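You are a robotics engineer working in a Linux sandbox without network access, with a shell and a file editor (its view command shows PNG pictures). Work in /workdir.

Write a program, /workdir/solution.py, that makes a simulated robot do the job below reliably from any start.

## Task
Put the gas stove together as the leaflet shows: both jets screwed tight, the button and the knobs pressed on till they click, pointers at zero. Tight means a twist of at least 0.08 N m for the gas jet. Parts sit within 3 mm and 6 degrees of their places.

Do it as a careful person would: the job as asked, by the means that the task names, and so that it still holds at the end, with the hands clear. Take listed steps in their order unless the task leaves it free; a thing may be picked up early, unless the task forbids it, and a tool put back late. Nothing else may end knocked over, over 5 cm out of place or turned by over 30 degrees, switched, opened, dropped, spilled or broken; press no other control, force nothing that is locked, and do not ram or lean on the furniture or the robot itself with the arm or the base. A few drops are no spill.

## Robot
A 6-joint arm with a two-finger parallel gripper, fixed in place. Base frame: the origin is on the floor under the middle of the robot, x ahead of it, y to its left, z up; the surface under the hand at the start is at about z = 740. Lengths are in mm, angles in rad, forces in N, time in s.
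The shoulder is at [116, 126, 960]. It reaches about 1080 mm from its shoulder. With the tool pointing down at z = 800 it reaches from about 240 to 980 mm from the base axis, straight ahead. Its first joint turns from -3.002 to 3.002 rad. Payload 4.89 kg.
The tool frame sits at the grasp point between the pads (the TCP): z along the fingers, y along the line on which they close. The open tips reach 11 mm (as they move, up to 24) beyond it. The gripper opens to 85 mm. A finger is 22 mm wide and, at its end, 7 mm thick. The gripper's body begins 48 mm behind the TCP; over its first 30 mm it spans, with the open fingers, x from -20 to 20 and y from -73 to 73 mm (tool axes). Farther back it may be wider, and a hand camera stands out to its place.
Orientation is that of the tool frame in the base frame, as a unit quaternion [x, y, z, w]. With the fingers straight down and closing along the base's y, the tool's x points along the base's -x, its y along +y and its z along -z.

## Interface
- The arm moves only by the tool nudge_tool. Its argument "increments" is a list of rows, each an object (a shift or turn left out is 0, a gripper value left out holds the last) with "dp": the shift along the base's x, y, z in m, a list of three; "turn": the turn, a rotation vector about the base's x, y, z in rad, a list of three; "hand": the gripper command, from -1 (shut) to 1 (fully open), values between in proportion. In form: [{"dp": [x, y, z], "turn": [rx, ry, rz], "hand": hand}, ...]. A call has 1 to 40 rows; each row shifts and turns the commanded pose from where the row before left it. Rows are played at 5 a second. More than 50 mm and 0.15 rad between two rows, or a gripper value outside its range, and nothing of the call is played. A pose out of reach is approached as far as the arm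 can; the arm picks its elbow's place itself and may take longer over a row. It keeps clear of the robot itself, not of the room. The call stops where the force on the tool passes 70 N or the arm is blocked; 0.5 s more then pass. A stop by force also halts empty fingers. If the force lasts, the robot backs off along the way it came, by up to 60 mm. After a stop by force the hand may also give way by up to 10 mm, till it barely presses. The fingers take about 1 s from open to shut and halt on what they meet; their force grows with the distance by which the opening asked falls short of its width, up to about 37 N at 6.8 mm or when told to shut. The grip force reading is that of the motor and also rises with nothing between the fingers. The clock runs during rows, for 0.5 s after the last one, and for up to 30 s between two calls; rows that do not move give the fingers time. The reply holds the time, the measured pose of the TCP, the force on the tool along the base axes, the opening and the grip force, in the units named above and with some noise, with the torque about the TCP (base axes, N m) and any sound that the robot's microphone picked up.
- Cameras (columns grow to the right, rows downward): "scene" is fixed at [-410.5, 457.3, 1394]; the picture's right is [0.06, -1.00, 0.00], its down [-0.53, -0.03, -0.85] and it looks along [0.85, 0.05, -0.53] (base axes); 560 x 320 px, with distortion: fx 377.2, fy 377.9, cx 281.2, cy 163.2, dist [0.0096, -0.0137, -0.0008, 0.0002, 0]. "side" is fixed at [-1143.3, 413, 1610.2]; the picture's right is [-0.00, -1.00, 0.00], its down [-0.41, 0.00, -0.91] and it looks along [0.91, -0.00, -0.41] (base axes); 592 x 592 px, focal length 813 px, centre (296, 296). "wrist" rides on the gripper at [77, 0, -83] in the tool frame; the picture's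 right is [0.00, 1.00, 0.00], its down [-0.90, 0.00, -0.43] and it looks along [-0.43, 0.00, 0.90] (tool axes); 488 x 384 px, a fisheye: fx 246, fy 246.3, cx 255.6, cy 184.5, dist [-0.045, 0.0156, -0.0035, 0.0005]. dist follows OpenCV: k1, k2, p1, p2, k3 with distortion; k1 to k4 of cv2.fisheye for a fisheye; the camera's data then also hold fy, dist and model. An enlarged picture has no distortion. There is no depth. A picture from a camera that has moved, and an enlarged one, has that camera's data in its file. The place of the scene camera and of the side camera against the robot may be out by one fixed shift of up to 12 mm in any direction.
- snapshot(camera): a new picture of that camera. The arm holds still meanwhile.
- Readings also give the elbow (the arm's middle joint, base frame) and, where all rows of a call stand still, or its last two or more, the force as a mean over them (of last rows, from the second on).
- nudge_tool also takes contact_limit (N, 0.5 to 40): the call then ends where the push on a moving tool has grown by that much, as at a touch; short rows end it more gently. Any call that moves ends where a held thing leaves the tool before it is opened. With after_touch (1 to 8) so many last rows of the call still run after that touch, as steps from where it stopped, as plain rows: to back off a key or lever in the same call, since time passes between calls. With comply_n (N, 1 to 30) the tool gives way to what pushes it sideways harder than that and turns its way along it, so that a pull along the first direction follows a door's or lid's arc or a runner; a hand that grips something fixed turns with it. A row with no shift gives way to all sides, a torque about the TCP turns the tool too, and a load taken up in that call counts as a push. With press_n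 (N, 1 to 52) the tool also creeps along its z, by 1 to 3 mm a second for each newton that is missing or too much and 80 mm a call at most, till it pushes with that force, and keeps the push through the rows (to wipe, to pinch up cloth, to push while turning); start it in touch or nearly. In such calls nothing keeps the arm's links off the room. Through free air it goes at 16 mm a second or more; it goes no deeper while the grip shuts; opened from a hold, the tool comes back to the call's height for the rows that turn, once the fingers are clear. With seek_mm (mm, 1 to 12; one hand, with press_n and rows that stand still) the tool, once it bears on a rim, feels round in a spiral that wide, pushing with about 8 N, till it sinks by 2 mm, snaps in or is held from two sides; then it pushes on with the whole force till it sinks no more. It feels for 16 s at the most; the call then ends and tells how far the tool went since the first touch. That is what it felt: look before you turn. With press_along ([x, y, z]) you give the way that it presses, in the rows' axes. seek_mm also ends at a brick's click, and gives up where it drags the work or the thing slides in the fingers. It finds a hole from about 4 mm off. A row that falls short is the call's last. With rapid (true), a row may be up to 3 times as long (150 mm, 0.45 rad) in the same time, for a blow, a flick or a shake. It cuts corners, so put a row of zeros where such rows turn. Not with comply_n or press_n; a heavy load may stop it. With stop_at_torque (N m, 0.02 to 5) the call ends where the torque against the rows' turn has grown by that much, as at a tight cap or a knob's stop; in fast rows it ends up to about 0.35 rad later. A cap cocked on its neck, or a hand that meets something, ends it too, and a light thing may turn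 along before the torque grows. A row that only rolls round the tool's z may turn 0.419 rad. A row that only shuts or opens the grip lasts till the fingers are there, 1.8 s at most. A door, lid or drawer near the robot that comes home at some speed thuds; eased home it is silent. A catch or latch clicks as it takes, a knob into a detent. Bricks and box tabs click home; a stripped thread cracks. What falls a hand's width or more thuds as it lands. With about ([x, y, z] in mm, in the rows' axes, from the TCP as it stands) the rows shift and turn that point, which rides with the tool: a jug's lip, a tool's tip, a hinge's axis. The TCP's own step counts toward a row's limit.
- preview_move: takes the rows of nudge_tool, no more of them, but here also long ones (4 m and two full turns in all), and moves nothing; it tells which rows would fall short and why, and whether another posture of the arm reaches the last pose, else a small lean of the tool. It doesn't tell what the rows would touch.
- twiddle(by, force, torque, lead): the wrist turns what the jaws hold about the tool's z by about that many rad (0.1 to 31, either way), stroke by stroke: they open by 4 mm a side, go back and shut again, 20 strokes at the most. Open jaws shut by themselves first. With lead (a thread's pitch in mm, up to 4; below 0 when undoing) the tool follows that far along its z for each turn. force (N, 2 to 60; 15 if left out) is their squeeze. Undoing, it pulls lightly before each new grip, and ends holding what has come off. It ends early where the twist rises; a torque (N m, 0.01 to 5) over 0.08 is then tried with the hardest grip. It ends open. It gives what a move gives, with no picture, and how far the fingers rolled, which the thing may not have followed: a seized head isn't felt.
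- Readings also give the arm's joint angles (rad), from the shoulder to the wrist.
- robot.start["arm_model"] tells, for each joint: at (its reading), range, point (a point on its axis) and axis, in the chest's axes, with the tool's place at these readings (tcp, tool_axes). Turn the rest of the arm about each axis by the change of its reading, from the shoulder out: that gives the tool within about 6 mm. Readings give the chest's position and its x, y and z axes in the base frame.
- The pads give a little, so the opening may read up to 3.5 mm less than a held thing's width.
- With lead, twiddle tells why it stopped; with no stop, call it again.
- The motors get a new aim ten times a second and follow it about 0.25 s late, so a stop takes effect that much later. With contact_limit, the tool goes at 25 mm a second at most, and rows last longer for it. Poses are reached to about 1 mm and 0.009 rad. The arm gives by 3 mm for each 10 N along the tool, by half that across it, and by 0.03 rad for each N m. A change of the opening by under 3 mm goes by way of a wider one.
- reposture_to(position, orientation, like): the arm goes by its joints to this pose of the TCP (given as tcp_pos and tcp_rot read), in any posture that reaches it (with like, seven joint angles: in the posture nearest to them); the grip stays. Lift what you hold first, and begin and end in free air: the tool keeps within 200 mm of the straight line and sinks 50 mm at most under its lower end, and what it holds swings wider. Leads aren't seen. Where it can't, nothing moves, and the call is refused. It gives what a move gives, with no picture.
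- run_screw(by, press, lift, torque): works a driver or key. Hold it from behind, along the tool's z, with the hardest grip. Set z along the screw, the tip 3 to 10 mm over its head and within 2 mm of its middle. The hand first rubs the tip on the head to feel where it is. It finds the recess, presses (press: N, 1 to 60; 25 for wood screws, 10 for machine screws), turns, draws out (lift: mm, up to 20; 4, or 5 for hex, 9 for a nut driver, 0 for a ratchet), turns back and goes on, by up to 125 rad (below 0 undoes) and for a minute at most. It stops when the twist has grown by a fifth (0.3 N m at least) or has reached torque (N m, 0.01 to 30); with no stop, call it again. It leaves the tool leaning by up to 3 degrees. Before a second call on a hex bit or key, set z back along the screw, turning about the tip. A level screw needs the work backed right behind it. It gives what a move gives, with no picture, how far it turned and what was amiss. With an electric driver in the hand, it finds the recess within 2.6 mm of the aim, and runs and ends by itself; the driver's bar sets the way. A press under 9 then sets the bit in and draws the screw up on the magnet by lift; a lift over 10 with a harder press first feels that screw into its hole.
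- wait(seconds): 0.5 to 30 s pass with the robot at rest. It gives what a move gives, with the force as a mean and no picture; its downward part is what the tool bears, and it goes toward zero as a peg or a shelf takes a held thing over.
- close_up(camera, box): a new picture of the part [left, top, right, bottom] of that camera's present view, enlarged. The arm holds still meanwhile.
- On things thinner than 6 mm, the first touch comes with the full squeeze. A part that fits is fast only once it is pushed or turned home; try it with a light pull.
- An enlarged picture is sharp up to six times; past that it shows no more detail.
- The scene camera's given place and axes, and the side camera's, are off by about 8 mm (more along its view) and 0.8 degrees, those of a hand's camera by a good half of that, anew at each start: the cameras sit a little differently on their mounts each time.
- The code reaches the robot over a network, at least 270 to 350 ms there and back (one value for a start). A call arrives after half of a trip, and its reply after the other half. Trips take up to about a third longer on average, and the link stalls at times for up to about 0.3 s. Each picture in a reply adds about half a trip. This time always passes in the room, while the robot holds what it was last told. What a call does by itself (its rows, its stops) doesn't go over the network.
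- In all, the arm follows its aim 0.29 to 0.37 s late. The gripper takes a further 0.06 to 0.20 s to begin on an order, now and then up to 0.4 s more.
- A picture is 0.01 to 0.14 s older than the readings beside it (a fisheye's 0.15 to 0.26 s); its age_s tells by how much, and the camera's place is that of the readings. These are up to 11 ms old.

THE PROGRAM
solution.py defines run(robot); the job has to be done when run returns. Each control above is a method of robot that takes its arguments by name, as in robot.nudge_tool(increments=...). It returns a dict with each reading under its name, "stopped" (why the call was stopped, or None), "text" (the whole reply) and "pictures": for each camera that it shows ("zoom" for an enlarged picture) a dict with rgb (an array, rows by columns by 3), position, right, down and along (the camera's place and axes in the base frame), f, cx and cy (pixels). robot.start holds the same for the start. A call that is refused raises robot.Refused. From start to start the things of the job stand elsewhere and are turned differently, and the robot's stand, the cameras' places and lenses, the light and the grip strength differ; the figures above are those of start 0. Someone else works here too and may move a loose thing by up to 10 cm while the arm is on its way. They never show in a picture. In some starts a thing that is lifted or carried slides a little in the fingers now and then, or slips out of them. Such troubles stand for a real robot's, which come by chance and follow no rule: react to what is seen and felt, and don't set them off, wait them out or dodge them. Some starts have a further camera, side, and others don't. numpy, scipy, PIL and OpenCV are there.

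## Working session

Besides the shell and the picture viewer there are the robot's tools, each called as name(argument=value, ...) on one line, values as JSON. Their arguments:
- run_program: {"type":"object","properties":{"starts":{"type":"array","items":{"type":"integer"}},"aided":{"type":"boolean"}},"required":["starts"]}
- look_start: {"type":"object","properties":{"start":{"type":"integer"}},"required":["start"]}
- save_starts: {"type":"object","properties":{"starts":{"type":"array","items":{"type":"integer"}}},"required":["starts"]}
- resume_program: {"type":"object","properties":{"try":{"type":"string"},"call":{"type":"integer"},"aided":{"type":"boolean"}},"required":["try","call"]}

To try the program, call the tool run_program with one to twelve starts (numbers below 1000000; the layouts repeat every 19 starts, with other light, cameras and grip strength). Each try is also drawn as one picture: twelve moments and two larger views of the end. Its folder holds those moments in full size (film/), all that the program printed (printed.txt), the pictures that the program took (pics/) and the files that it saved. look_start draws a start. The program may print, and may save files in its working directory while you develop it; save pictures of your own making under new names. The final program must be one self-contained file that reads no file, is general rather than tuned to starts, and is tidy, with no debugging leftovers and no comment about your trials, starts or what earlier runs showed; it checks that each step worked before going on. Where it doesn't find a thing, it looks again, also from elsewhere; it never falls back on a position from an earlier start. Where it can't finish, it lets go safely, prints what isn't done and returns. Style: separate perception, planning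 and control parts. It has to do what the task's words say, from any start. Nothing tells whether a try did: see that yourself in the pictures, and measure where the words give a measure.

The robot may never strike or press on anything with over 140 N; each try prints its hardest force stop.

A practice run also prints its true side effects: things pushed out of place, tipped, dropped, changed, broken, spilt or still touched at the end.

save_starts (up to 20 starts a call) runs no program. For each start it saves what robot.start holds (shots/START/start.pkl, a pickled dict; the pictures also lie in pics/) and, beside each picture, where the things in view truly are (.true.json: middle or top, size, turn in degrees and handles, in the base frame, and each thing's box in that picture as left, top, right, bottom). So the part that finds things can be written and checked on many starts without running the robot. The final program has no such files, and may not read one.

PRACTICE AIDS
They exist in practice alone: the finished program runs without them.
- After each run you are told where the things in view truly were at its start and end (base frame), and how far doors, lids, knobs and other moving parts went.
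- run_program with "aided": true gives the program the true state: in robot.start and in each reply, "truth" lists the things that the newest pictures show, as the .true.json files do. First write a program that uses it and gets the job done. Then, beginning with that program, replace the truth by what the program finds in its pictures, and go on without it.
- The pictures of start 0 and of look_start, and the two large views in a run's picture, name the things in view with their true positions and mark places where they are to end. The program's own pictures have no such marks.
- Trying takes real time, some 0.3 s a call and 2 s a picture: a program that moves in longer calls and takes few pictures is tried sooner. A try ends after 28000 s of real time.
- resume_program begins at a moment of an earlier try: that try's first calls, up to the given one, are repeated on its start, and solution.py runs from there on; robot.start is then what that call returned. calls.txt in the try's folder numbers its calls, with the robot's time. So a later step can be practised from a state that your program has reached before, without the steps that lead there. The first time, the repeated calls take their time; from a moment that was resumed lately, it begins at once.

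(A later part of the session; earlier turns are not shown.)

View /workdir/runs/002_start0/film.png

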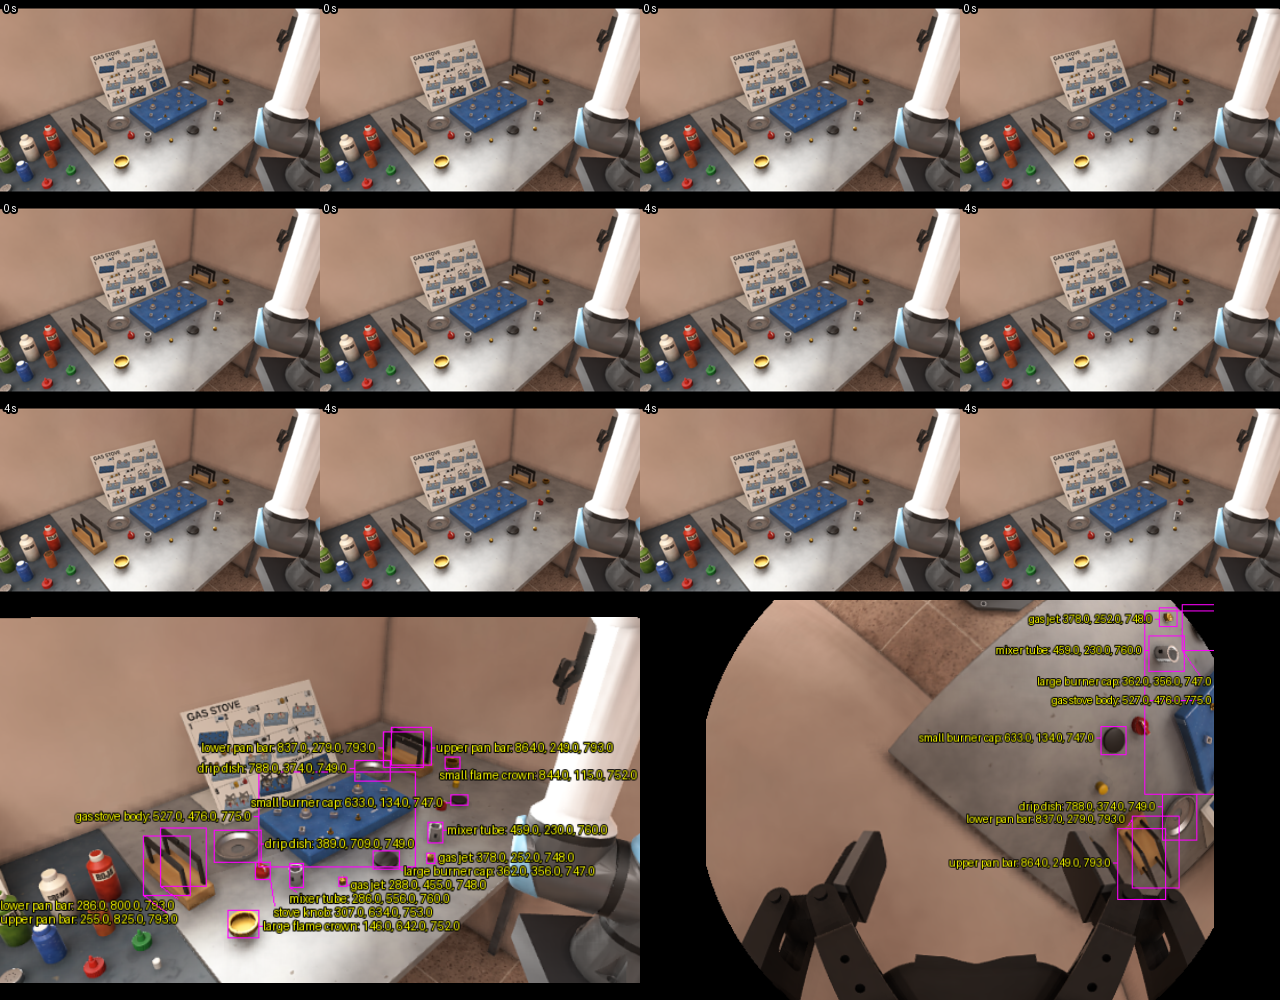

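```bash
cd /workdir; python3 - <<'E'
import cv2, numpy as np
p='runs/002_start0/pics/'
ims=[cv2.imread(p+f'00{i}_zoom.png') for i in range(2,8)]
print([i.shape for i in ims])
cv2.imwrite('pics/a.png',np.vstack([np.hstack(ims[:3]),np.hstack(ims[3:])]))
E
```

```text
[(592, 592, 3), (592, 592, 3), (592, 592, 3), (592, 592, 3), (592, 592, 3), (592, 592, 3)]
```

View /workdir/pics/a.png

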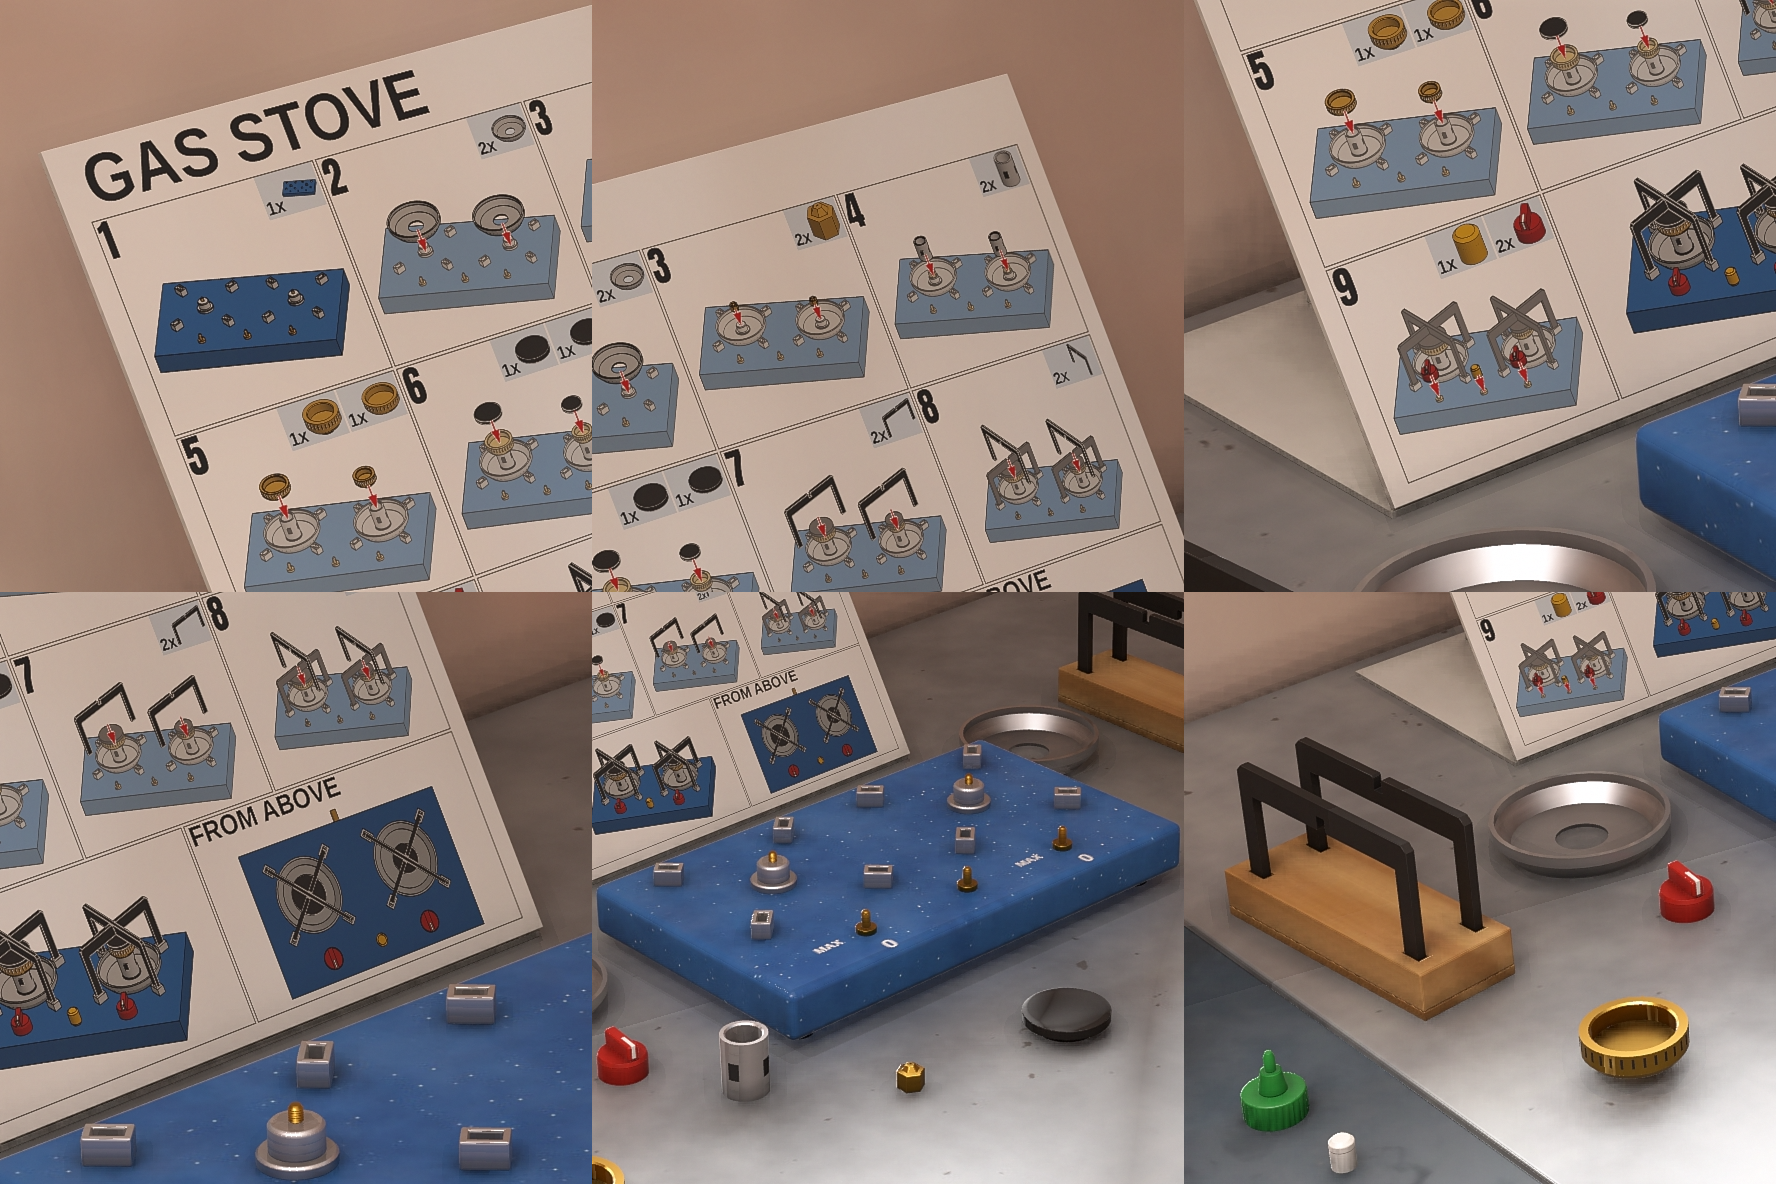

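View /workdir/pics/m2.png

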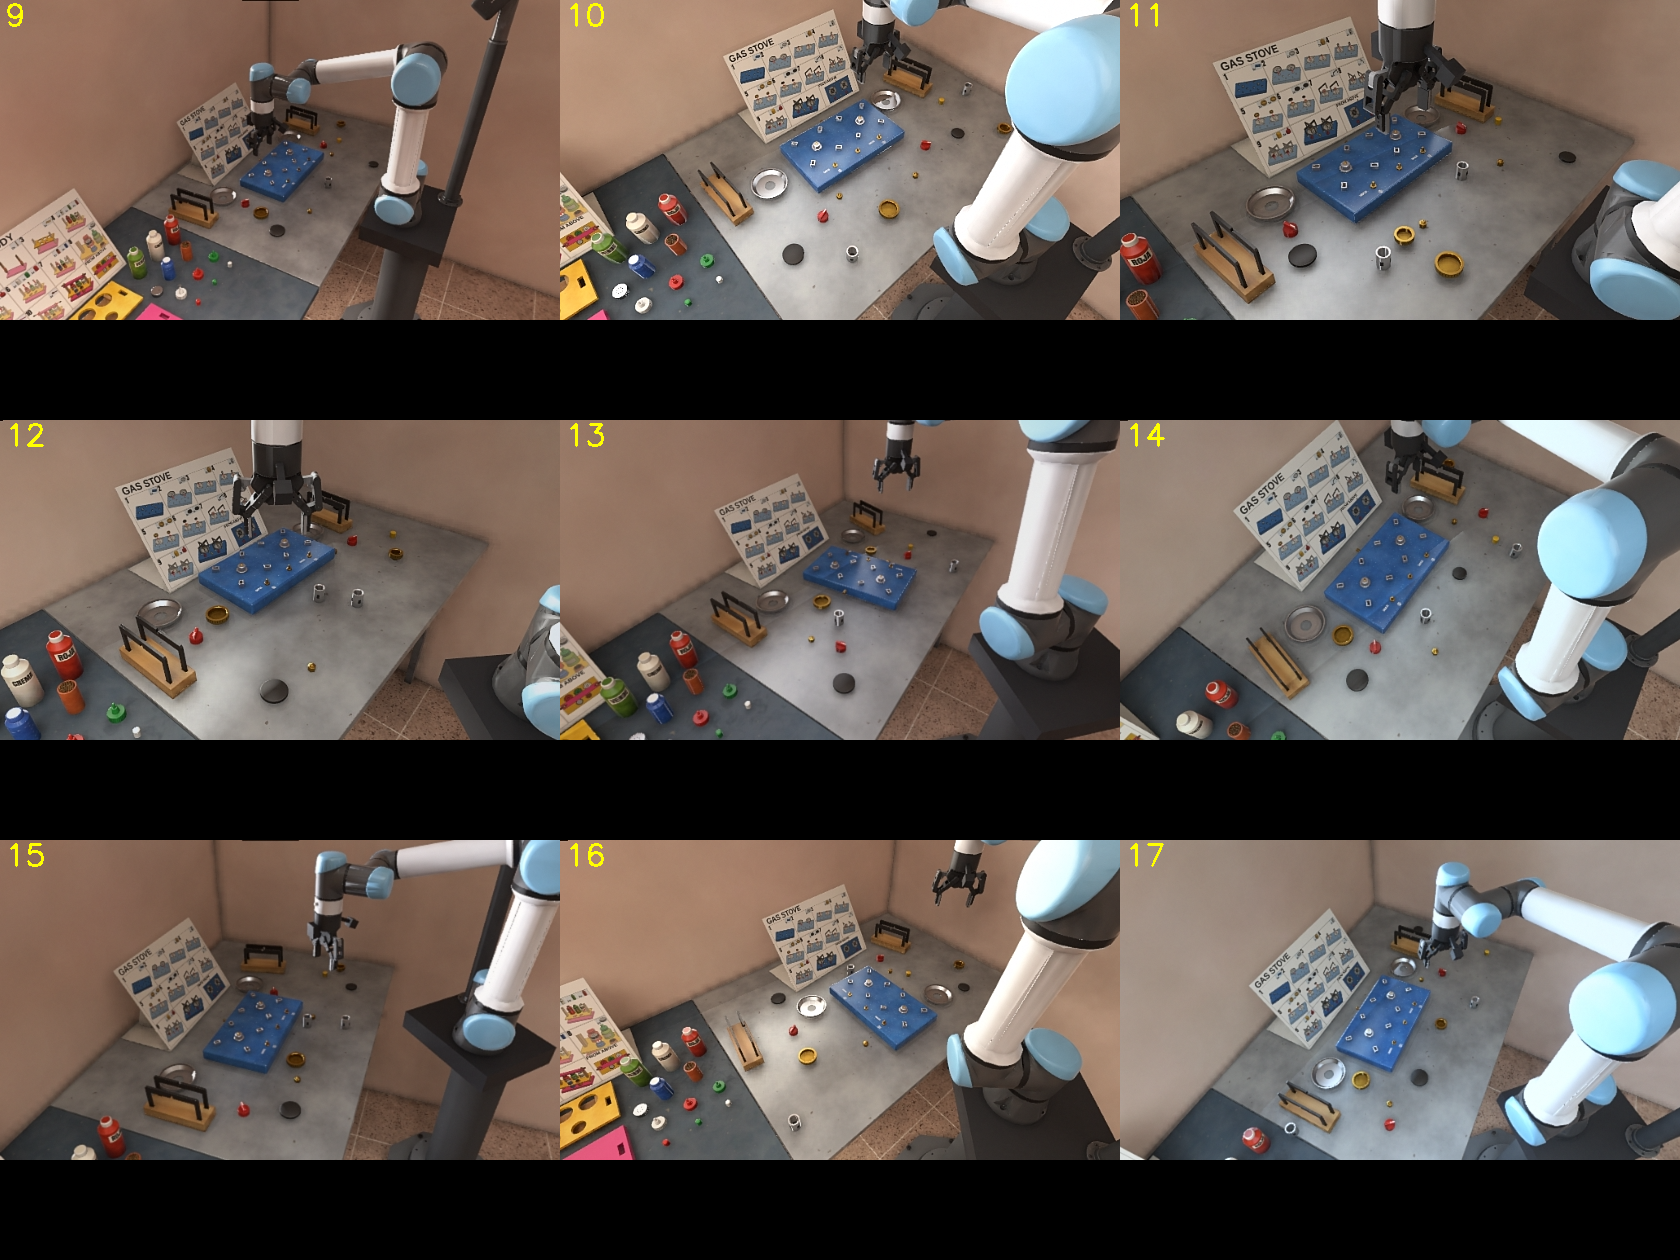

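```bash
mkdir -p /workdir/dev && cd /workdir && cat > dev/base.py <<'E'
import numpy as np, cv2, pickle, time
from scipy.spatial.transform import Rotation as Rot
def down(yaw):
    c,s=np.cos(yaw),np.sin(yaw)
    return np.array([[-c,-s,0],[-s,c,0],[0,0,-1.]])
class A:
    def __init__(s,robot):
        s.r=robot; s.last=robot.start; s.log=[]; s.upd(robot.start)
    def upd(s,r):
        s.last=r
        if 'tcp_pos' in r:
            s.p=np.array(r['tcp_pos'],float); s.R=Rot.from_quat(r['tcp_rot']).as_matrix()
        return r
    def rows(s,p,R,step=45.,ang=0.14):
        d=np.array(p,float)-s.p; w=Rot.from_matrix(R@s.R.T).as_rotvec()
        n=int(max(1,np.ceil(np.linalg.norm(d)/step),np.ceil(np.linalg.norm(w)/ang)))
        return [dict(dp=list(d/n/1000),turn=list(w/n)) for _ in range(n)]
    def go(s,p,R=None,step=45.,v=False,**k):
        R=s.R if R is None else R
        rows=s.rows(p,R,step)
        for i in range(0,len(rows),40):
            r=s.upd(s.r.nudge_tool(increments=rows[i:i+40],**k))
        if v: print(r['text'])
        else: print('go',np.round(p,1),'err',(s.p-p).round(2),'rot',Rot.from_matrix(s.R@R.T).as_rotvec().round(4),r['stopped'],'F',r['wrist_force'],'t',r['time'])
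        return r
    def hand(s,h,n=1,v=False):
        r=s.upd(s.r.nudge_tool(increments=[dict(hand=h)]*n))
        print(r['text'] if v else ('hand',h,r['width'],r['finger_force'],r['wrist_force'],r['tcp_pos']))
        return r
    def snap(s,tag='',cam='wrist'):
        r=s.r.snapshot(camera=cam); pic=r['pictures'][cam]; s.log.append((tag,pic,s.p.copy(),s.R.copy())); return pic
    def zoom(s,box,tag='',cam='wrist'):
        r=s.r.close_up(camera=cam,box=[int(b) for b in box]); pic=r['pictures']['zoom']; s.log.append((tag,pic,s.p.copy(),s.R.copy())); return pic
    def save(s,name='log.pkl'):
        pickle.dump(s.log,open(name,'wb'))
CAM=np.array([77,0,-83.]); ALONG=np.array([-0.4307,0,0.9024])
def view(pt,yaw,dist):
    R=down(yaw); return np.array(pt,float)-R@(CAM+ALONG*dist),R
E
cat > dev/e1.py <<'E'
def run(robot):
    a=A(robot)
    yaw=np.radians(43)
    r=a.go([623,0,1080],down(yaw),v=True); print(r.keys(), r['pictures'].keys())
    p,R=view([527,476,780],yaw,380); r=a.go(p,R,v=True)
    a.snap()
    a.zoom([130,60,380,310]); print(a.log[-1][1]['f'],a.log[-1][1]['rgb'].shape)
    r=robot.close_up(camera='wrist',box=[0,0,488,384]); print(r['text'],{k:(v if k!='rgb' else v.shape) for k,v in r['pictures']['zoom'].items()})
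    r=robot.close_up(camera='wrist',box=[300,100,400,200]); print(r['text'],{k:(v if k!='rgb' else v.shape) for k,v in r['pictures']['zoom'].items()})
    r=robot.close_up(camera='wrist',box=[215,145,295,225]); print(r['text'],{k:(v if k!='rgb' else v.shape) for k,v in r['pictures']['zoom'].items()})
    p,R=view([527,476,780],yaw,220); r=a.go(p,R,v=True)
    a.snap()
    a.zoom([130,60,380,310])
    a.zoom([30,60,230,260])
    a.zoom([280,60,480,260])
    r=robot.wait(seconds=0.5); print(r['text'])
    r=robot.preview_move(increments=[dict(dp=[0.5,0,0]),dict(turn=[0,0,3])]); print(r)
    a.save()
E
cat dev/base.py dev/e1.py > solution.py
```

```text
(no output)
```

run_program(starts=[0])

```text
start 0: the program ran to its end; ended at 14 s after 14 calls; force stops 0; side effects: none; picture: runs/003_start0/film.png
truly, at the start (base frame, mm): gas stove body middle [527.0, 476.0, 775.0], turned -47.0 degrees; drip dish middle [389.0, 709.0, 749.0], turned -42.0 degrees; mixer tube middle [286.0, 556.0, 760.0], turned 157.0 degrees; large flame crown middle [146.0, 642.0, 752.0], turned 115.0 degrees; large burner cap middle [362.0, 356.0, 747.0], turned -82.0 degrees; lower pan bar middle [286.0, 800.0, 793.0], turned 50.0 degrees; upper pan bar middle [255.0, 825.0, 793.0], turned 50.0 degrees; drip dish middle [788.0, 374.0, 749.0], turned -46.0 degrees; mixer tube middle [459.0, 230.0, 760.0], turned 89.0 degrees; small flame crown middle [844.0, 115.0, 752.0], turned -178.0 degrees; small burner cap middle [633.0, 134.0, 747.0], turned -33.0 degrees; lower pan bar middle [837.0, 279.0, 793.0], turned 42.0 degrees; upper pan bar middle [864.0, 249.0, 793.0], turned 42.0 degrees; gas jet middle [288.0, 455.0, 748.0], turned 13.0 degrees; stove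 knob middle [307.0, 634.0, 753.0], turned -53.0 degrees; gas jet middle [378.0, 252.0, 748.0], turned 139.0 degrees
truly, at the end (base frame, mm): gas stove body middle [527.0, 476.0, 775.0], turned -47.0 degrees; drip dish middle [389.0, 709.0, 749.0], turned -42.0 degrees; mixer tube middle [286.0, 556.0, 760.0], turned 157.0 degrees; large flame crown middle [146.0, 642.0, 752.0], turned 115.0 degrees; large burner cap middle [362.0, 356.0, 747.0], turned -82.0 degrees; lower pan bar middle [286.0, 800.0, 793.0], turned 50.0 degrees; upper pan bar middle [255.0, 825.0, 793.0], turned 50.0 degrees; drip dish middle [788.0, 374.0, 749.0], turned -46.0 degrees; mixer tube middle [459.0, 230.0, 760.0], turned 89.0 degrees; small flame crown middle [844.0, 115.0, 752.0], turned -178.0 degrees; small burner cap middle [633.0, 134.0, 747.0], turned -33.0 degrees; lower pan bar middle [837.0, 279.0, 793.0], turned 42.0 degrees; upper pan bar middle [864.0, 249.0, 793.0], turned 42.0 degrees; gas jet middle [288.0, 455.0, 748.0], turned 13.0 degrees; stove knob middle [307.0, 634.0, 753.0], turned -53.0 degrees; gas jet middle [378.0, 252.0, 748.0], turned 139.0 degrees
ot: [-0.365, 0.931, -0.002, 0.001]
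wrist_force: [-1.1, 0.0, 0.1]
wrist_torque: [0.0, -0.01, 0.01]
width: 85.3
finger_force: 0.0
joint angles: [0.574, 0.202, 0.0, 1.618, 1.822, 1.574, -0.173]
elbow: [127.0, 51.2, 1375.7]
joints allow a turn about the tool's z of: [3.142, -2.793]
chest position: [-0.2, 0.1, 959.8]
chest axes: [[1.0, 0.0001, 0.0], [-0.0001, 1.0, 0.0], [0.0, 0.0, 1.0]]
382.5 (488, 488, 3)
0.46 times; it has an f, cx and cy of its own {'position': array([ 406.4,  367. , 1118.9]), 'right': array([-0.6788,  0.7344, -0.0013]), 'down': array([0.6619, 0.6127, 0.4319]), 'along': array([ 0.318 ,  0.2922, -0.9019]), 'f': 113.8, 'cx': 243.8, 'cy': 243.8, 'age_s': 0.18, 'rgb': (488, 488, 3)}
3.72 times; it has an f, cx and cy of its own {'position': array([ 406.4,  367. , 1118.9]), 'right': array([-0.6788,  0.7344, -0.0013]), 'down': array([0.662 , 0.6127, 0.4319]), 'along': array([ 0.318 ,  0.2922, -0.9019]), 'f': 915.8, 'cx': -168.1, 'cy': 402.2, 'age_s': 0.162, 'rgb': (488, 488, 3)}
5.97 times; it has an f, cx and cy of its own {'position': array([ 406.4,  367. , 1118.9]), 'right': array([-0.6788,  0.7344, -0.0013]), 'down': array([0.662 , 0.6127, 0.4319]), 'along': array([ 0.3179,  0.2922, -0.9019]), 'f': 1469.5, 'cx': 247.4, 'cy': 240.6, 'age_s': 0.174, 'rgb': (488, 488, 3)}
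time: 10.1
tcp_pos: [513.5, 464.1, 897.2]
tcp_rot: [-0.369, 0.929, 0.001, -0.004]
wrist_force: [0.7, -0.3, 0.1]
wrist_torque: [-0.02, -0.03, 0.0]
width: 85.3
finger_force: 0.1
joint angles: [0.588, 0.482, 0.0, 1.613, 2.089, 1.567, -0.168]
elbow: [220.5, 115.7, 1337.4]
joints allow a turn about the tool's z of: [3.142, -2.793]
chest position: [-0.2, 0.1, 959.8]
chest axes: [[1.0, 0.0, 0.0], [0.0, 1.0, 0.0], [0.0, 0.0, 1.0]]
time: 13.7
tcp_pos: [513.3, 464.1, 897.0]
tcp_rot: [-0.369, 0.929, 0.001, -0.003]
wrist_force: [-0.2, -1.3, -0.1]
mean force: [0.16, -0.12, -0.02]
wrist_torque: [0.0, -0.01, 0.03]
width: 85.3
finger_force: 0.1
joint angles: [0.588, 0.482, 0.0, 1.616, 2.093, 1.567, -0.168]
elbow: [220.5, 115.7, 1337.4]
chest position: [-0.2, 0.1, 959.8]
chest axes: [[1.0, 0.0, 0.0], [0.0, 1.0, 0.0], [0.0, 0.0, 1.0]]
{'stopped': None, 'text': 'would fall short: row 1, 2 (row 1: joint 3 at its end (1 is at the shoulder); short by 174.0 mm and 0.0 rad; no clear posture reaches the last pose from here)', 'would fall short': 'row 1, 2 (row 1: joint 3 at its end (1 is at the shoulder); short by 174.0 mm and 0.0 rad; no clear posture reaches the last pose from here)', 'pictures': {}}
```

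```bash
cd /workdir; head -32 runs/003_start0/printed.txt | cut -c1-500; ls runs/003_start0 runs/003_start0/pics; cat > dev/mont.py <<'E'
import sys, cv2, numpy as np, glob
def mont(ims,out,cols=3,size=None):
    ims=[cv2.imread(i) if isinstance(i,str) else i for i in ims]
    if size: ims=[cv2.resize(i,(size,int(size*i.shape[0]/i.shape[1])),interpolation=cv2.INTER_AREA) for i in ims]
    h=max(i.shape[0] for i in ims); w=max(i.shape[1] for i in ims)
    rows=(len(ims)+cols-1)//cols
    c=np.zeros((rows*h,cols*w,3),np.uint8)
    for k,i in enumerate(ims):
        if i.ndim==2: i=cv2.cvtColor(i,cv2.COLOR_GRAY2BGR)
        c[k//cols*h:k//cols*h+i.shape[0],k%cols*w:k%cols*w+i.shape[1]]=i
    cv2.imwrite(out,c)
if __name__=='__main__':
    run=sys.argv[1]; cols=int(sys.argv[2]); size=int(sys.argv[3]) or None
    fs=[]
    for a in sys.argv[4:]:
        r=[int(x) for x in a.split('-')]
        for n in range(r[0],r[-1]+1):
            fs+=sorted(glob.glob(f'/workdir/runs/{run}*/pics/{n:03d}_*.png'))
    ims=[]
    for f in fs:
        i=cv2.imread(f); cv2.putText(i,f.split('/')[-1][:3],(3,18),0,0.6,(0,255,255),2); ims.append(i)
    mont(ims,'/workdir/pics/a.png',cols,size)
E
python3 dev/mont.py 003 3 0 1-20
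```

```text
time: 2.1
tcp_pos: [623.2, -1.0, 1080.8]
tcp_rot: [-0.366, 0.931, 0.0, 0.001]
wrist_force: [-0.6, -0.3, 0.3]
wrist_torque: [0.0, 0.01, -0.03]
width: 85.3
finger_force: 0.1
joint angles: [-0.243, 0.14, 0.0, 1.581, 1.723, 1.571, -0.991]
elbow: [118.5, -8.2, 1385.0]
joints allow a turn about the tool's z of: [4.014, -1.92]
chest position: [-0.2, 0.2, 959.8]
chest axes: [[1.0, 0.0, 0.0], [0.0, 1.0, -0.0001], [0.0, 0.0001, 1.0]]
dict_keys(['stopped', 'text', 'time', 'tcp_pos', 'tcp_rot', 'wrist_force', 'wrist_torque', 'width', 'finger_force', 'joint angles', 'elbow', "joints allow a turn about the tool's z of", 'chest position', 'chest axes', 'pictures']) dict_keys([])
time: 5.2
tcp_pos: [462.5, 419.0, 1037.3]
tcp_rot: [-0.365, 0.931, -0.002, 0.001]
wrist_force: [-1.1, 0.0, 0.1]
wrist_torque: [0.0, -0.01, 0.01]
width: 85.3
finger_force: 0.0
joint angles: [0.574, 0.202, 0.0, 1.618, 1.822, 1.574, -0.173]
elbow: [127.0, 51.2, 1375.7]
joints allow a turn about the tool's z of: [3.142, -2.793]
chest position: [-0.2, 0.1, 959.8]
chest axes: [[1.0, 0.0001, 0.0], [-0.0001, 1.0, 0.0], [0.0, 0.0, 1.0]]
382.5 (488, 488, 3)
0.46 times; it has an f, cx and cy of its own {'position': array([ 406.4,  367. , 1118.9]), 'right': array([-0.6788,  0.7344, -0.0013]), 'down': array([0.6619, 0.6127, 0.4319]), 'along': array([ 0.318 ,  0.2922, -0.9019]), 'f': 113.8, 'cx': 243.8, 'cy': 243.8, 'age_s': 0.18, 'rgb': (488, 488, 3)}
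3.72 times; it has an f, cx and cy of its own {'position': array([ 406.4,  367. , 1118.9]), 'right': array([-0.6788,  0.7344, -0.0013]), 'down': array([0.662 , 0.6127, 0.4319]), 'along': array([ 0.318 ,  0.2922, -0.9019]), 'f': 915.8, 'cx': -168.1, 'cy': 402.2, 'age_s': 0.162, 'rgb': (488, 488, 3)}
5.97 times; it has an f, cx and cy of its own {'position': array([ 406.4,  367. , 1118.9]), 'right': array([-0.6788,  0.7344, -0.0013]), 'down': array([0.662 , 0.6127, 0.4319]), 'along': array([ 0.3179,  0.2922, -0.9019]), 'f': 1469.5, 'cx': 247.4, 'cy': 240.6, 'age_s': 0.174, 'rgb': (488, 488, 3)}
time: 10.1
tcp_pos: [513.5, 464.1, 897.2]
tcp_rot: [-0.369, 0.929, 0.001, -0.004]
runs/003_start0:
calls.txt
film
film.png
log.pkl
pics
printed.txt
solution.py

runs/003_start0/pics:
000_scene.json
000_scene.png
000_side.json
000_side.png
000_wrist.json
000_wrist.png
004_wrist.json
004_wrist.png
005_zoom.json
005_zoom.png
006_zoom.json
006_zoom.png
007_zoom.json
007_zoom.png
008_zoom.json
008_zoom.png
010_wrist.json
010_wrist.png
012_zoom.json
012_zoom.png
013_zoom.json
013_zoom.png
014_zoom.json
014_zoom.png
```

View /workdir/pics/a.png

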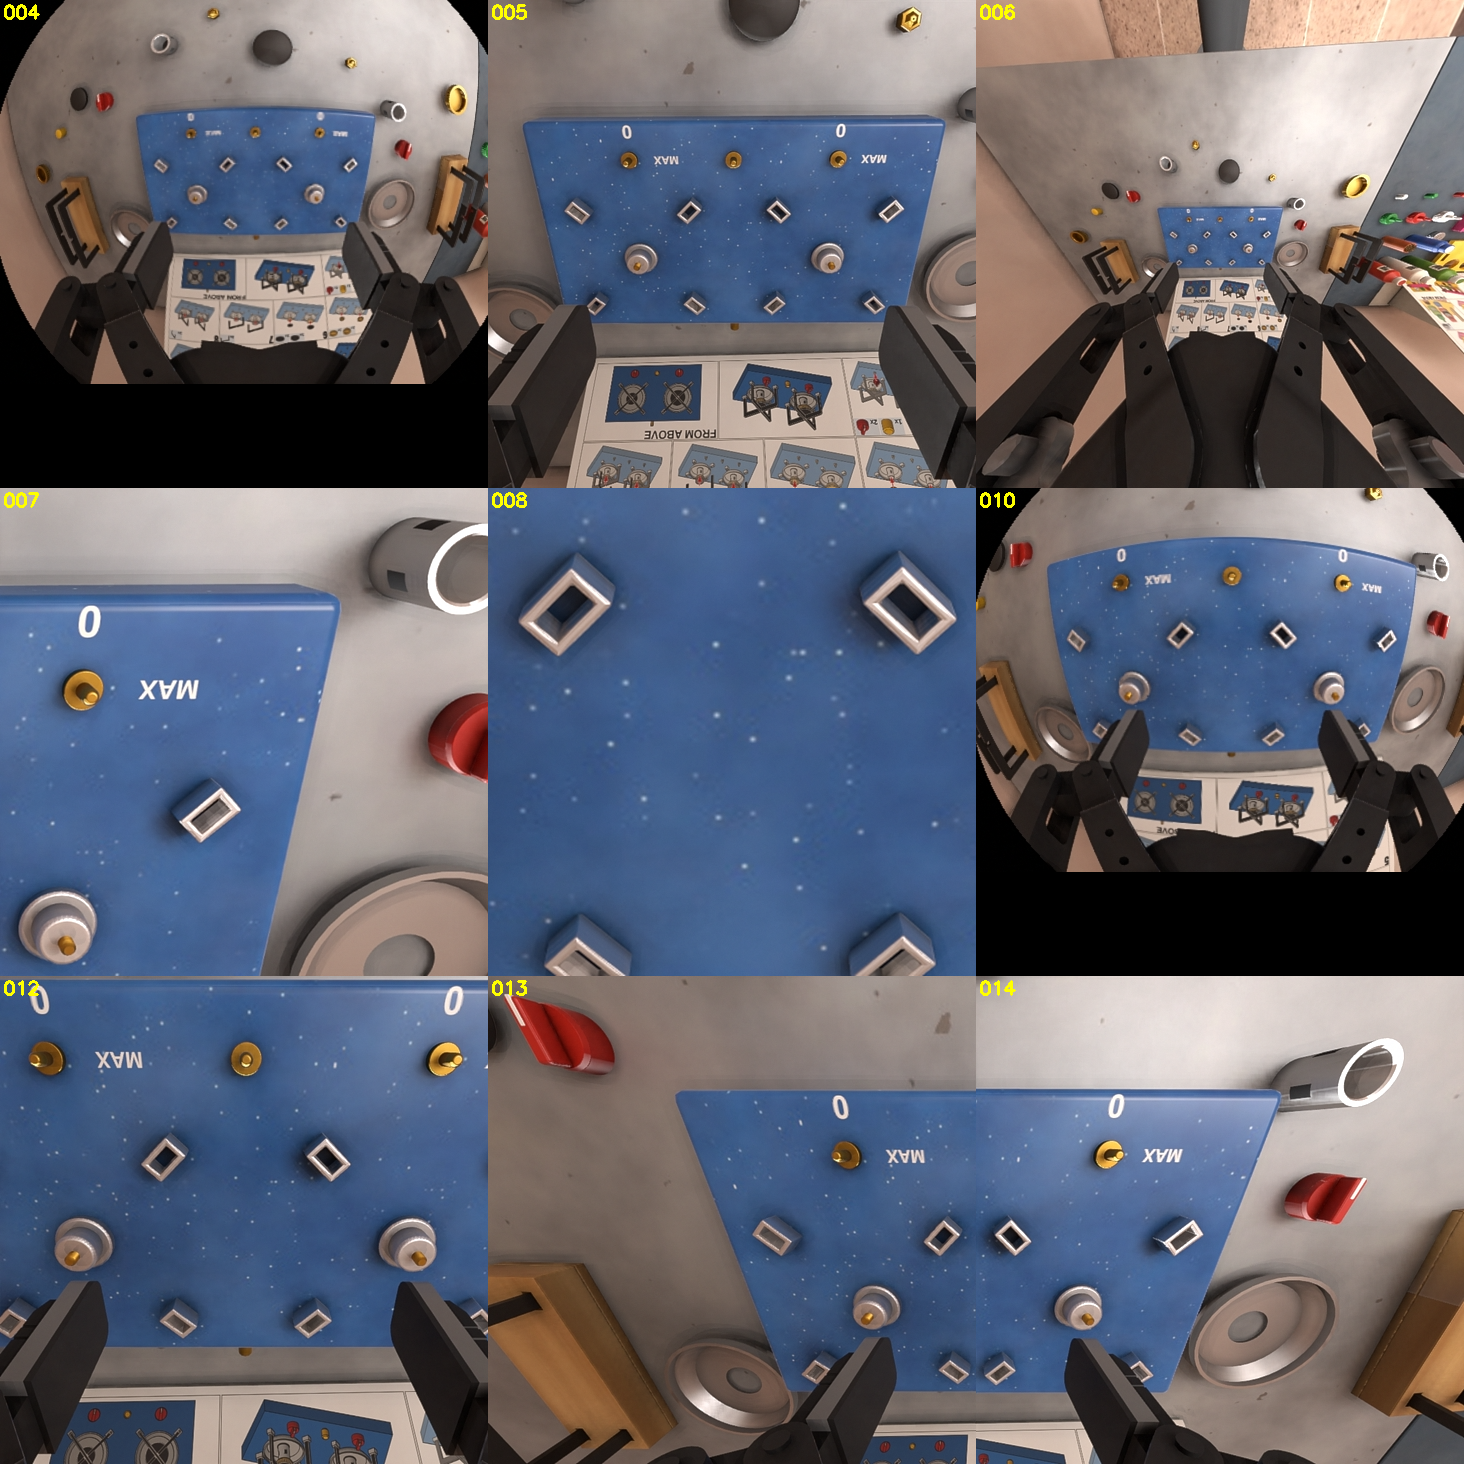

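```bash
cd /workdir && cat >> dev/base.py <<'E'
CR=np.array([[0,1,0],[-0.9024,0,-0.4307],[-0.4307,0,0.9024]])
def fish(a,pt):
    v=CR@(a.R.T@(np.array(pt,float)-a.p)-CAM)
    r=np.hypot(v[0],v[1]); th=np.arctan2(r,v[2]); k=[-0.045,0.0156,-0.0035,0.0005]
    td=th*(1+k[0]*th**2+k[1]*th**4+k[2]*th**6+k[3]*th**8)
    return np.array([255.6+246*td*v[0]/max(r,1e-9),184.5+246.3*td*v[1]/max(r,1e-9)]),np.linalg.norm(v)
def zat(a,pt,mm,tag=''):
    u,d=fish(a,pt); h=max(40,246*mm/2/d)
    return a.zoom([max(0,u[0]-h),max(0,u[1]-h),min(488,u[0]+h),min(384,u[1]+h)],tag)
def tview(pt,yaw,dist,tilt=0,off=0.):
    R=down(yaw)@Rot.from_rotvec([0,tilt,0]).as_matrix()
    al=Rot.from_rotvec([0,off,0]).as_matrix()@ALONG
    return np.array(pt,float)-R@(CAM+al*dist),R
E
cat > dev/e2.py <<'E'
def run(robot):
    a=A(robot)
    y0=np.radians(43)
    a.go([623,0,1080],down(y0))
    C=np.array([527,476,780.]); ex=np.array([np.cos(y0-np.pi/2),np.sin(y0-np.pi/2),0]); ey=np.array([np.cos(y0),np.sin(y0),0])
    for dy,d,t in [(0,300,0),(60,300,0),(120,300,0),(170,300,0),(60,220,0),(0,220,0),(-60,220,0),(-120,220,0),(-150,300,0),(-90,300,0),(0,300,0.3),(0,300,-0.3)]:
        p,R=tview(C-ey*20,y0+np.radians(dy),d,t,0.2); a.go(p,R); robot.wait(seconds=0.5); a.upd(robot.wait(seconds=0.5))
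        zat(a,C-ey*20,200,'cal')
    a.save()
    # stove features
    for f in [(-90,-65),(0,-65),(-90,30),(-40,-20)]:
        pt=C+ex*f[0]+ey*f[1]+[0,0,10]
        p,R=tview(pt,y0,150,0,0.43); a.go(p,R); robot.wait(seconds=0.5); zat(a,pt,50,'feat')
        p,R=tview(pt,y0,170,-0.6,0.); a.go(p+[0,0,0],R); robot.wait(seconds=0.5); zat(a,pt,50,'feat')
    a.go(a.p+[0,0,60],down(y0))
    a.save()
    for n,pt,mm in [('jet',[288,455,748],40),('tube',[286,556,760],70),('knob',[307,634,753],60),('crown',[146,642,752],80),('cap',[362,356,747],80),('dish',[389,709,749],130),('button',[740,130,750],90)]:
        p,R=tview(pt,y0,170,0,0.43); p[2]=max(p[2],860); a.go([p[0],p[1],900],R); a.go(p,R); robot.wait(seconds=0.5); zat(a,pt,mm,n)
        p,R=tview(pt,y0,230,-0.6,0.);  a.go(p,R); robot.wait(seconds=0.5); zat(a,pt,mm,n)
        a.go([a.p[0],a.p[1],900],down(y0))
    a.save()
E
cat dev/base.py dev/e2.py > solution.py; python3 - <<'E'
exec(open('/workdir/dev/base.py').read())
for t in (-0.6,0.6):
    p,R=tview([0,0,0],0,170,t,0); print(t,p.round(),(R@ALONG).round(2),R[:,2].round(2))
p,R=tview([0,0,0],0,150,0,0.43); print(p)
p,R=tview([0,0,0],0,230,-0.6,0); print(p)
E
```

```text
-0.6 [-37.   0.  60.] [ 0.87  0.   -0.5 ] [ 0.56  0.   -0.83]
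0.6 [43.  0. 56.] [-0.15  0.   -0.99] [-0.56  0.   -0.83]
[74.70389956  0.         66.96954207]
[-88.53507835   0.          90.3406239 ]
```

run_program(starts=[0])

```text
start 0: the program ran to its end; ended at 196 s after 130 calls; force stops 0; side effects: none; picture: runs/004_start0/film.png
truly, at the start (base frame, mm): gas stove body middle [527.0, 476.0, 775.0], turned -47.0 degrees; drip dish middle [389.0, 709.0, 749.0], turned -42.0 degrees; mixer tube middle [286.0, 556.0, 760.0], turned 157.0 degrees; large flame crown middle [146.0, 642.0, 752.0], turned 115.0 degrees; large burner cap middle [362.0, 356.0, 747.0], turned -82.0 degrees; lower pan bar middle [286.0, 800.0, 793.0], turned 50.0 degrees; upper pan bar middle [255.0, 825.0, 793.0], turned 50.0 degrees; drip dish middle [788.0, 374.0, 749.0], turned -46.0 degrees; mixer tube middle [459.0, 230.0, 760.0], turned 89.0 degrees; small flame crown middle [844.0, 115.0, 752.0], turned -178.0 degrees; small burner cap middle [633.0, 134.0, 747.0], turned -33.0 degrees; lower pan bar middle [837.0, 279.0, 793.0], turned 42.0 degrees; upper pan bar middle [864.0, 249.0, 793.0], turned 42.0 degrees; gas jet middle [288.0, 455.0, 748.0], turned 13.0 degrees; stove knob middle [307.0, 634.0, 753.0], turned -53.0 degrees; gas jet middle [378.0, 252.0, 748.0], turned 139.0 degrees
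truly, at the end (base frame, mm): gas stove body middle [527.0, 476.0, 775.0], turned -47.0 degrees; drip dish middle [389.0, 709.0, 749.0], turned -42.0 degrees; mixer tube middle [286.0, 556.0, 760.0], turned 157.0 degrees; large flame crown middle [146.0, 642.0, 752.0], turned 115.0 degrees; large burner cap middle [362.0, 356.0, 747.0], turned -82.0 degrees; lower pan bar middle [286.0, 800.0, 793.0], turned 50.0 degrees; upper pan bar middle [255.0, 825.0, 793.0], turned 50.0 degrees; drip dish middle [788.0, 374.0, 749.0], turned -46.0 degrees; mixer tube middle [459.0, 230.0, 760.0], turned 89.0 degrees; small flame crown middle [844.0, 115.0, 752.0], turned -178.0 degrees; small burner cap middle [633.0, 134.0, 747.0], turned -33.0 degrees; lower pan bar middle [837.0, 279.0, 793.0], turned 42.0 degrees; upper pan bar middle [864.0, 249.0, 793.0], turned 42.0 degrees; gas jet middle [288.0, 455.0, 748.0], turned 13.0 degrees; stove knob middle [307.0, 634.0, 753.0], turned -53.0 degrees; gas jet middle [378.0, 252.0, 748.0], turned 139.0 degrees
6, 0.3, -0.2] t 124.5
go [340.4 606.7 860. ] err [-0.81 -0.14  1.4 ] rot [ 0.0007 -0.0019 -0.0014] None F [-0.4, -0.6, 0.0] t 125.9
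go [221.2 495.6 850.3] err [0.05 1.18 0.16] rot [0.0031 0.0012 0.0006] None F [-0.3, 0.3, 1.7] t 129.9
go [221.3 496.8 900. ] err [-1.   0.8 -0.8] rot [-0.0026  0.0011  0.0012] None F [1.0, 0.3, 0.3] t 133.9
go [361.4 684.7 900. ] err [-1.91 -0.04 -0.8 ] rot [-0.0056 -0.0022  0.0012] None F [1.0, 0.6, -0.4] t 136.2
go [361.4 684.7 860. ] err [-0.21 -0.24 -1.  ] rot [ 0.0052 -0.0023 -0.0051] None F [0.3, 0.7, -0.2] t 137.6
go [242.2 573.6 843.3] err [-1.55 -0.82  1.16] rot [-0.0012  0.0016 -0.0003] None F [0.3, 0.5, -0.1] t 141.9
go [240.7 572.8 900. ] err [ 4.  -0.3  0.6] rot [-0.0004 -0.0045  0.0012] None F [0.6, 0.7, -0.2] t 146.0
go [200.4 692.7 900. ] err [-1.71  0.06  0.  ] rot [-0.0041  0.0049  0.0012] None F [0.1, -0.1, 0.1] t 147.7
go [200.4 692.7 860. ] err [ 1.39  1.46 -0.4 ] rot [ 0.007  -0.0015  0.0012] None F [0.0, -0.9, -0.2] t 149.0
go [ 81.2 581.6 842.3] err [-0.95 -0.52  0.16] rot [-0.0001  0.0041  0.0005] None F [-0.7, -0.4, 0.4] t 153.1
go [ 80.3 581.1 900. ] err [ 1.   0.5 -0.5] rot [ 0.0007 -0.0019 -0.0006] None F [0.1, 0.3, -0.6] t 157.3
go [416.4 406.7 900. ] err [-3.41 -1.24  1.1 ] rot [0.     0.     0.0012] None F [-1.5, -0.3, 1.0] t 160.2
go [416.4 406.7 860. ] err [ 0.49 -0.44 -2.8 ] rot [-0.003  -0.0033  0.0012] None F [0.2, -1.0, -1.0] t 161.5
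go [297.2 295.6 837.3] err [12.65 11.38  1.46] rot [-0.0373  0.0452  0.0031] None F [-0.2, -0.7, -1.0] t 165.8
go [309.9 307.  900. ] err [0.7 0.3 1.9] rot [ 0.0018 -0.01   -0.0032] None F [0.8, 0.4, 1.5] t 169.6
go [443.4 759.7 900. ] err [ 0.49 -1.04  1.6 ] rot [-0.0037  0.0093 -0.0032] None F [-0.3, -0.5, 0.2] t 173.2
go [443.4 759.7 860. ] err [ 1.19  0.06 -1.2 ] rot [ 0.0033 -0.003   0.0031] None F [0.6, 1.0, -0.5] t 174.4
go [324.2 648.6 839.3] err [ 0.35 -1.82  0.16] rot [-0.0017 -0.0007 -0.0028] None F [0.2, 0.1, -0.1] t 178.5
go [324.6 646.8 900. ] err [-0.5  1.5 -0.3] rot [ 0.0015 -0.0037  0.0031] None F [0.6, 0.7, 0.5] t 182.5
go [794.4 180.7 900. ] err [-0.41  1.76 -1.2 ] rot [-0.0041  0.0048 -0.0032] None F [0.6, 0.2, 0.2] t 186.6
go [794.4 180.7 860. ] err [ 1.09 -0.14  0.7 ] rot [ 0.0007 -0.0019 -0.0014] None F [0.3, 0.5, 0.7] t 187.9
go [675.2  69.6 840.3] err [-1.45 -0.02  0.86] rot [ 0.     -0.0047  0.0033] None F [0.0, 0.7, -0.2] t 191.9
go [673.8  69.6 900. ] err [-0.3 -0.6 -1. ] rot [0.     0.     0.0012] None F [-0.7, 0.0, -0.2] t 195.9
```

```bash
cd /workdir; ls runs/004_start0/pics/*zoom.png | tr '\n' ' ' | sed 's#runs/004_start0/pics/##g'; python3 dev/mont.py 004 4 440 1-50; cp pics/a.png pics/b.png;  python3 dev/mont.py 004 4 0 51-76; cp pics/a.png pics/c.png; python3 dev/mont.py 004 4 0 77-140
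```

```text
006_zoom.png 011_zoom.png 016_zoom.png 021_zoom.png 026_zoom.png 031_zoom.png 036_zoom.png 041_zoom.png 046_zoom.png 051_zoom.png 056_zoom.png 061_zoom.png 065_zoom.png 069_zoom.png 072_zoom.png 076_zoom.png 080_zoom.png 083_zoom.png 087_zoom.png 090_zoom.png 097_zoom.png 100_zoom.png 106_zoom.png 110_zoom.png 116_zoom.png 119_zoom.png 125_zoom.png 129_zoom.png 135_zoom.png 138_zoom.png 144_zoom.png 147_zoom.png 153_zoom.png 157_zoom.png 
```

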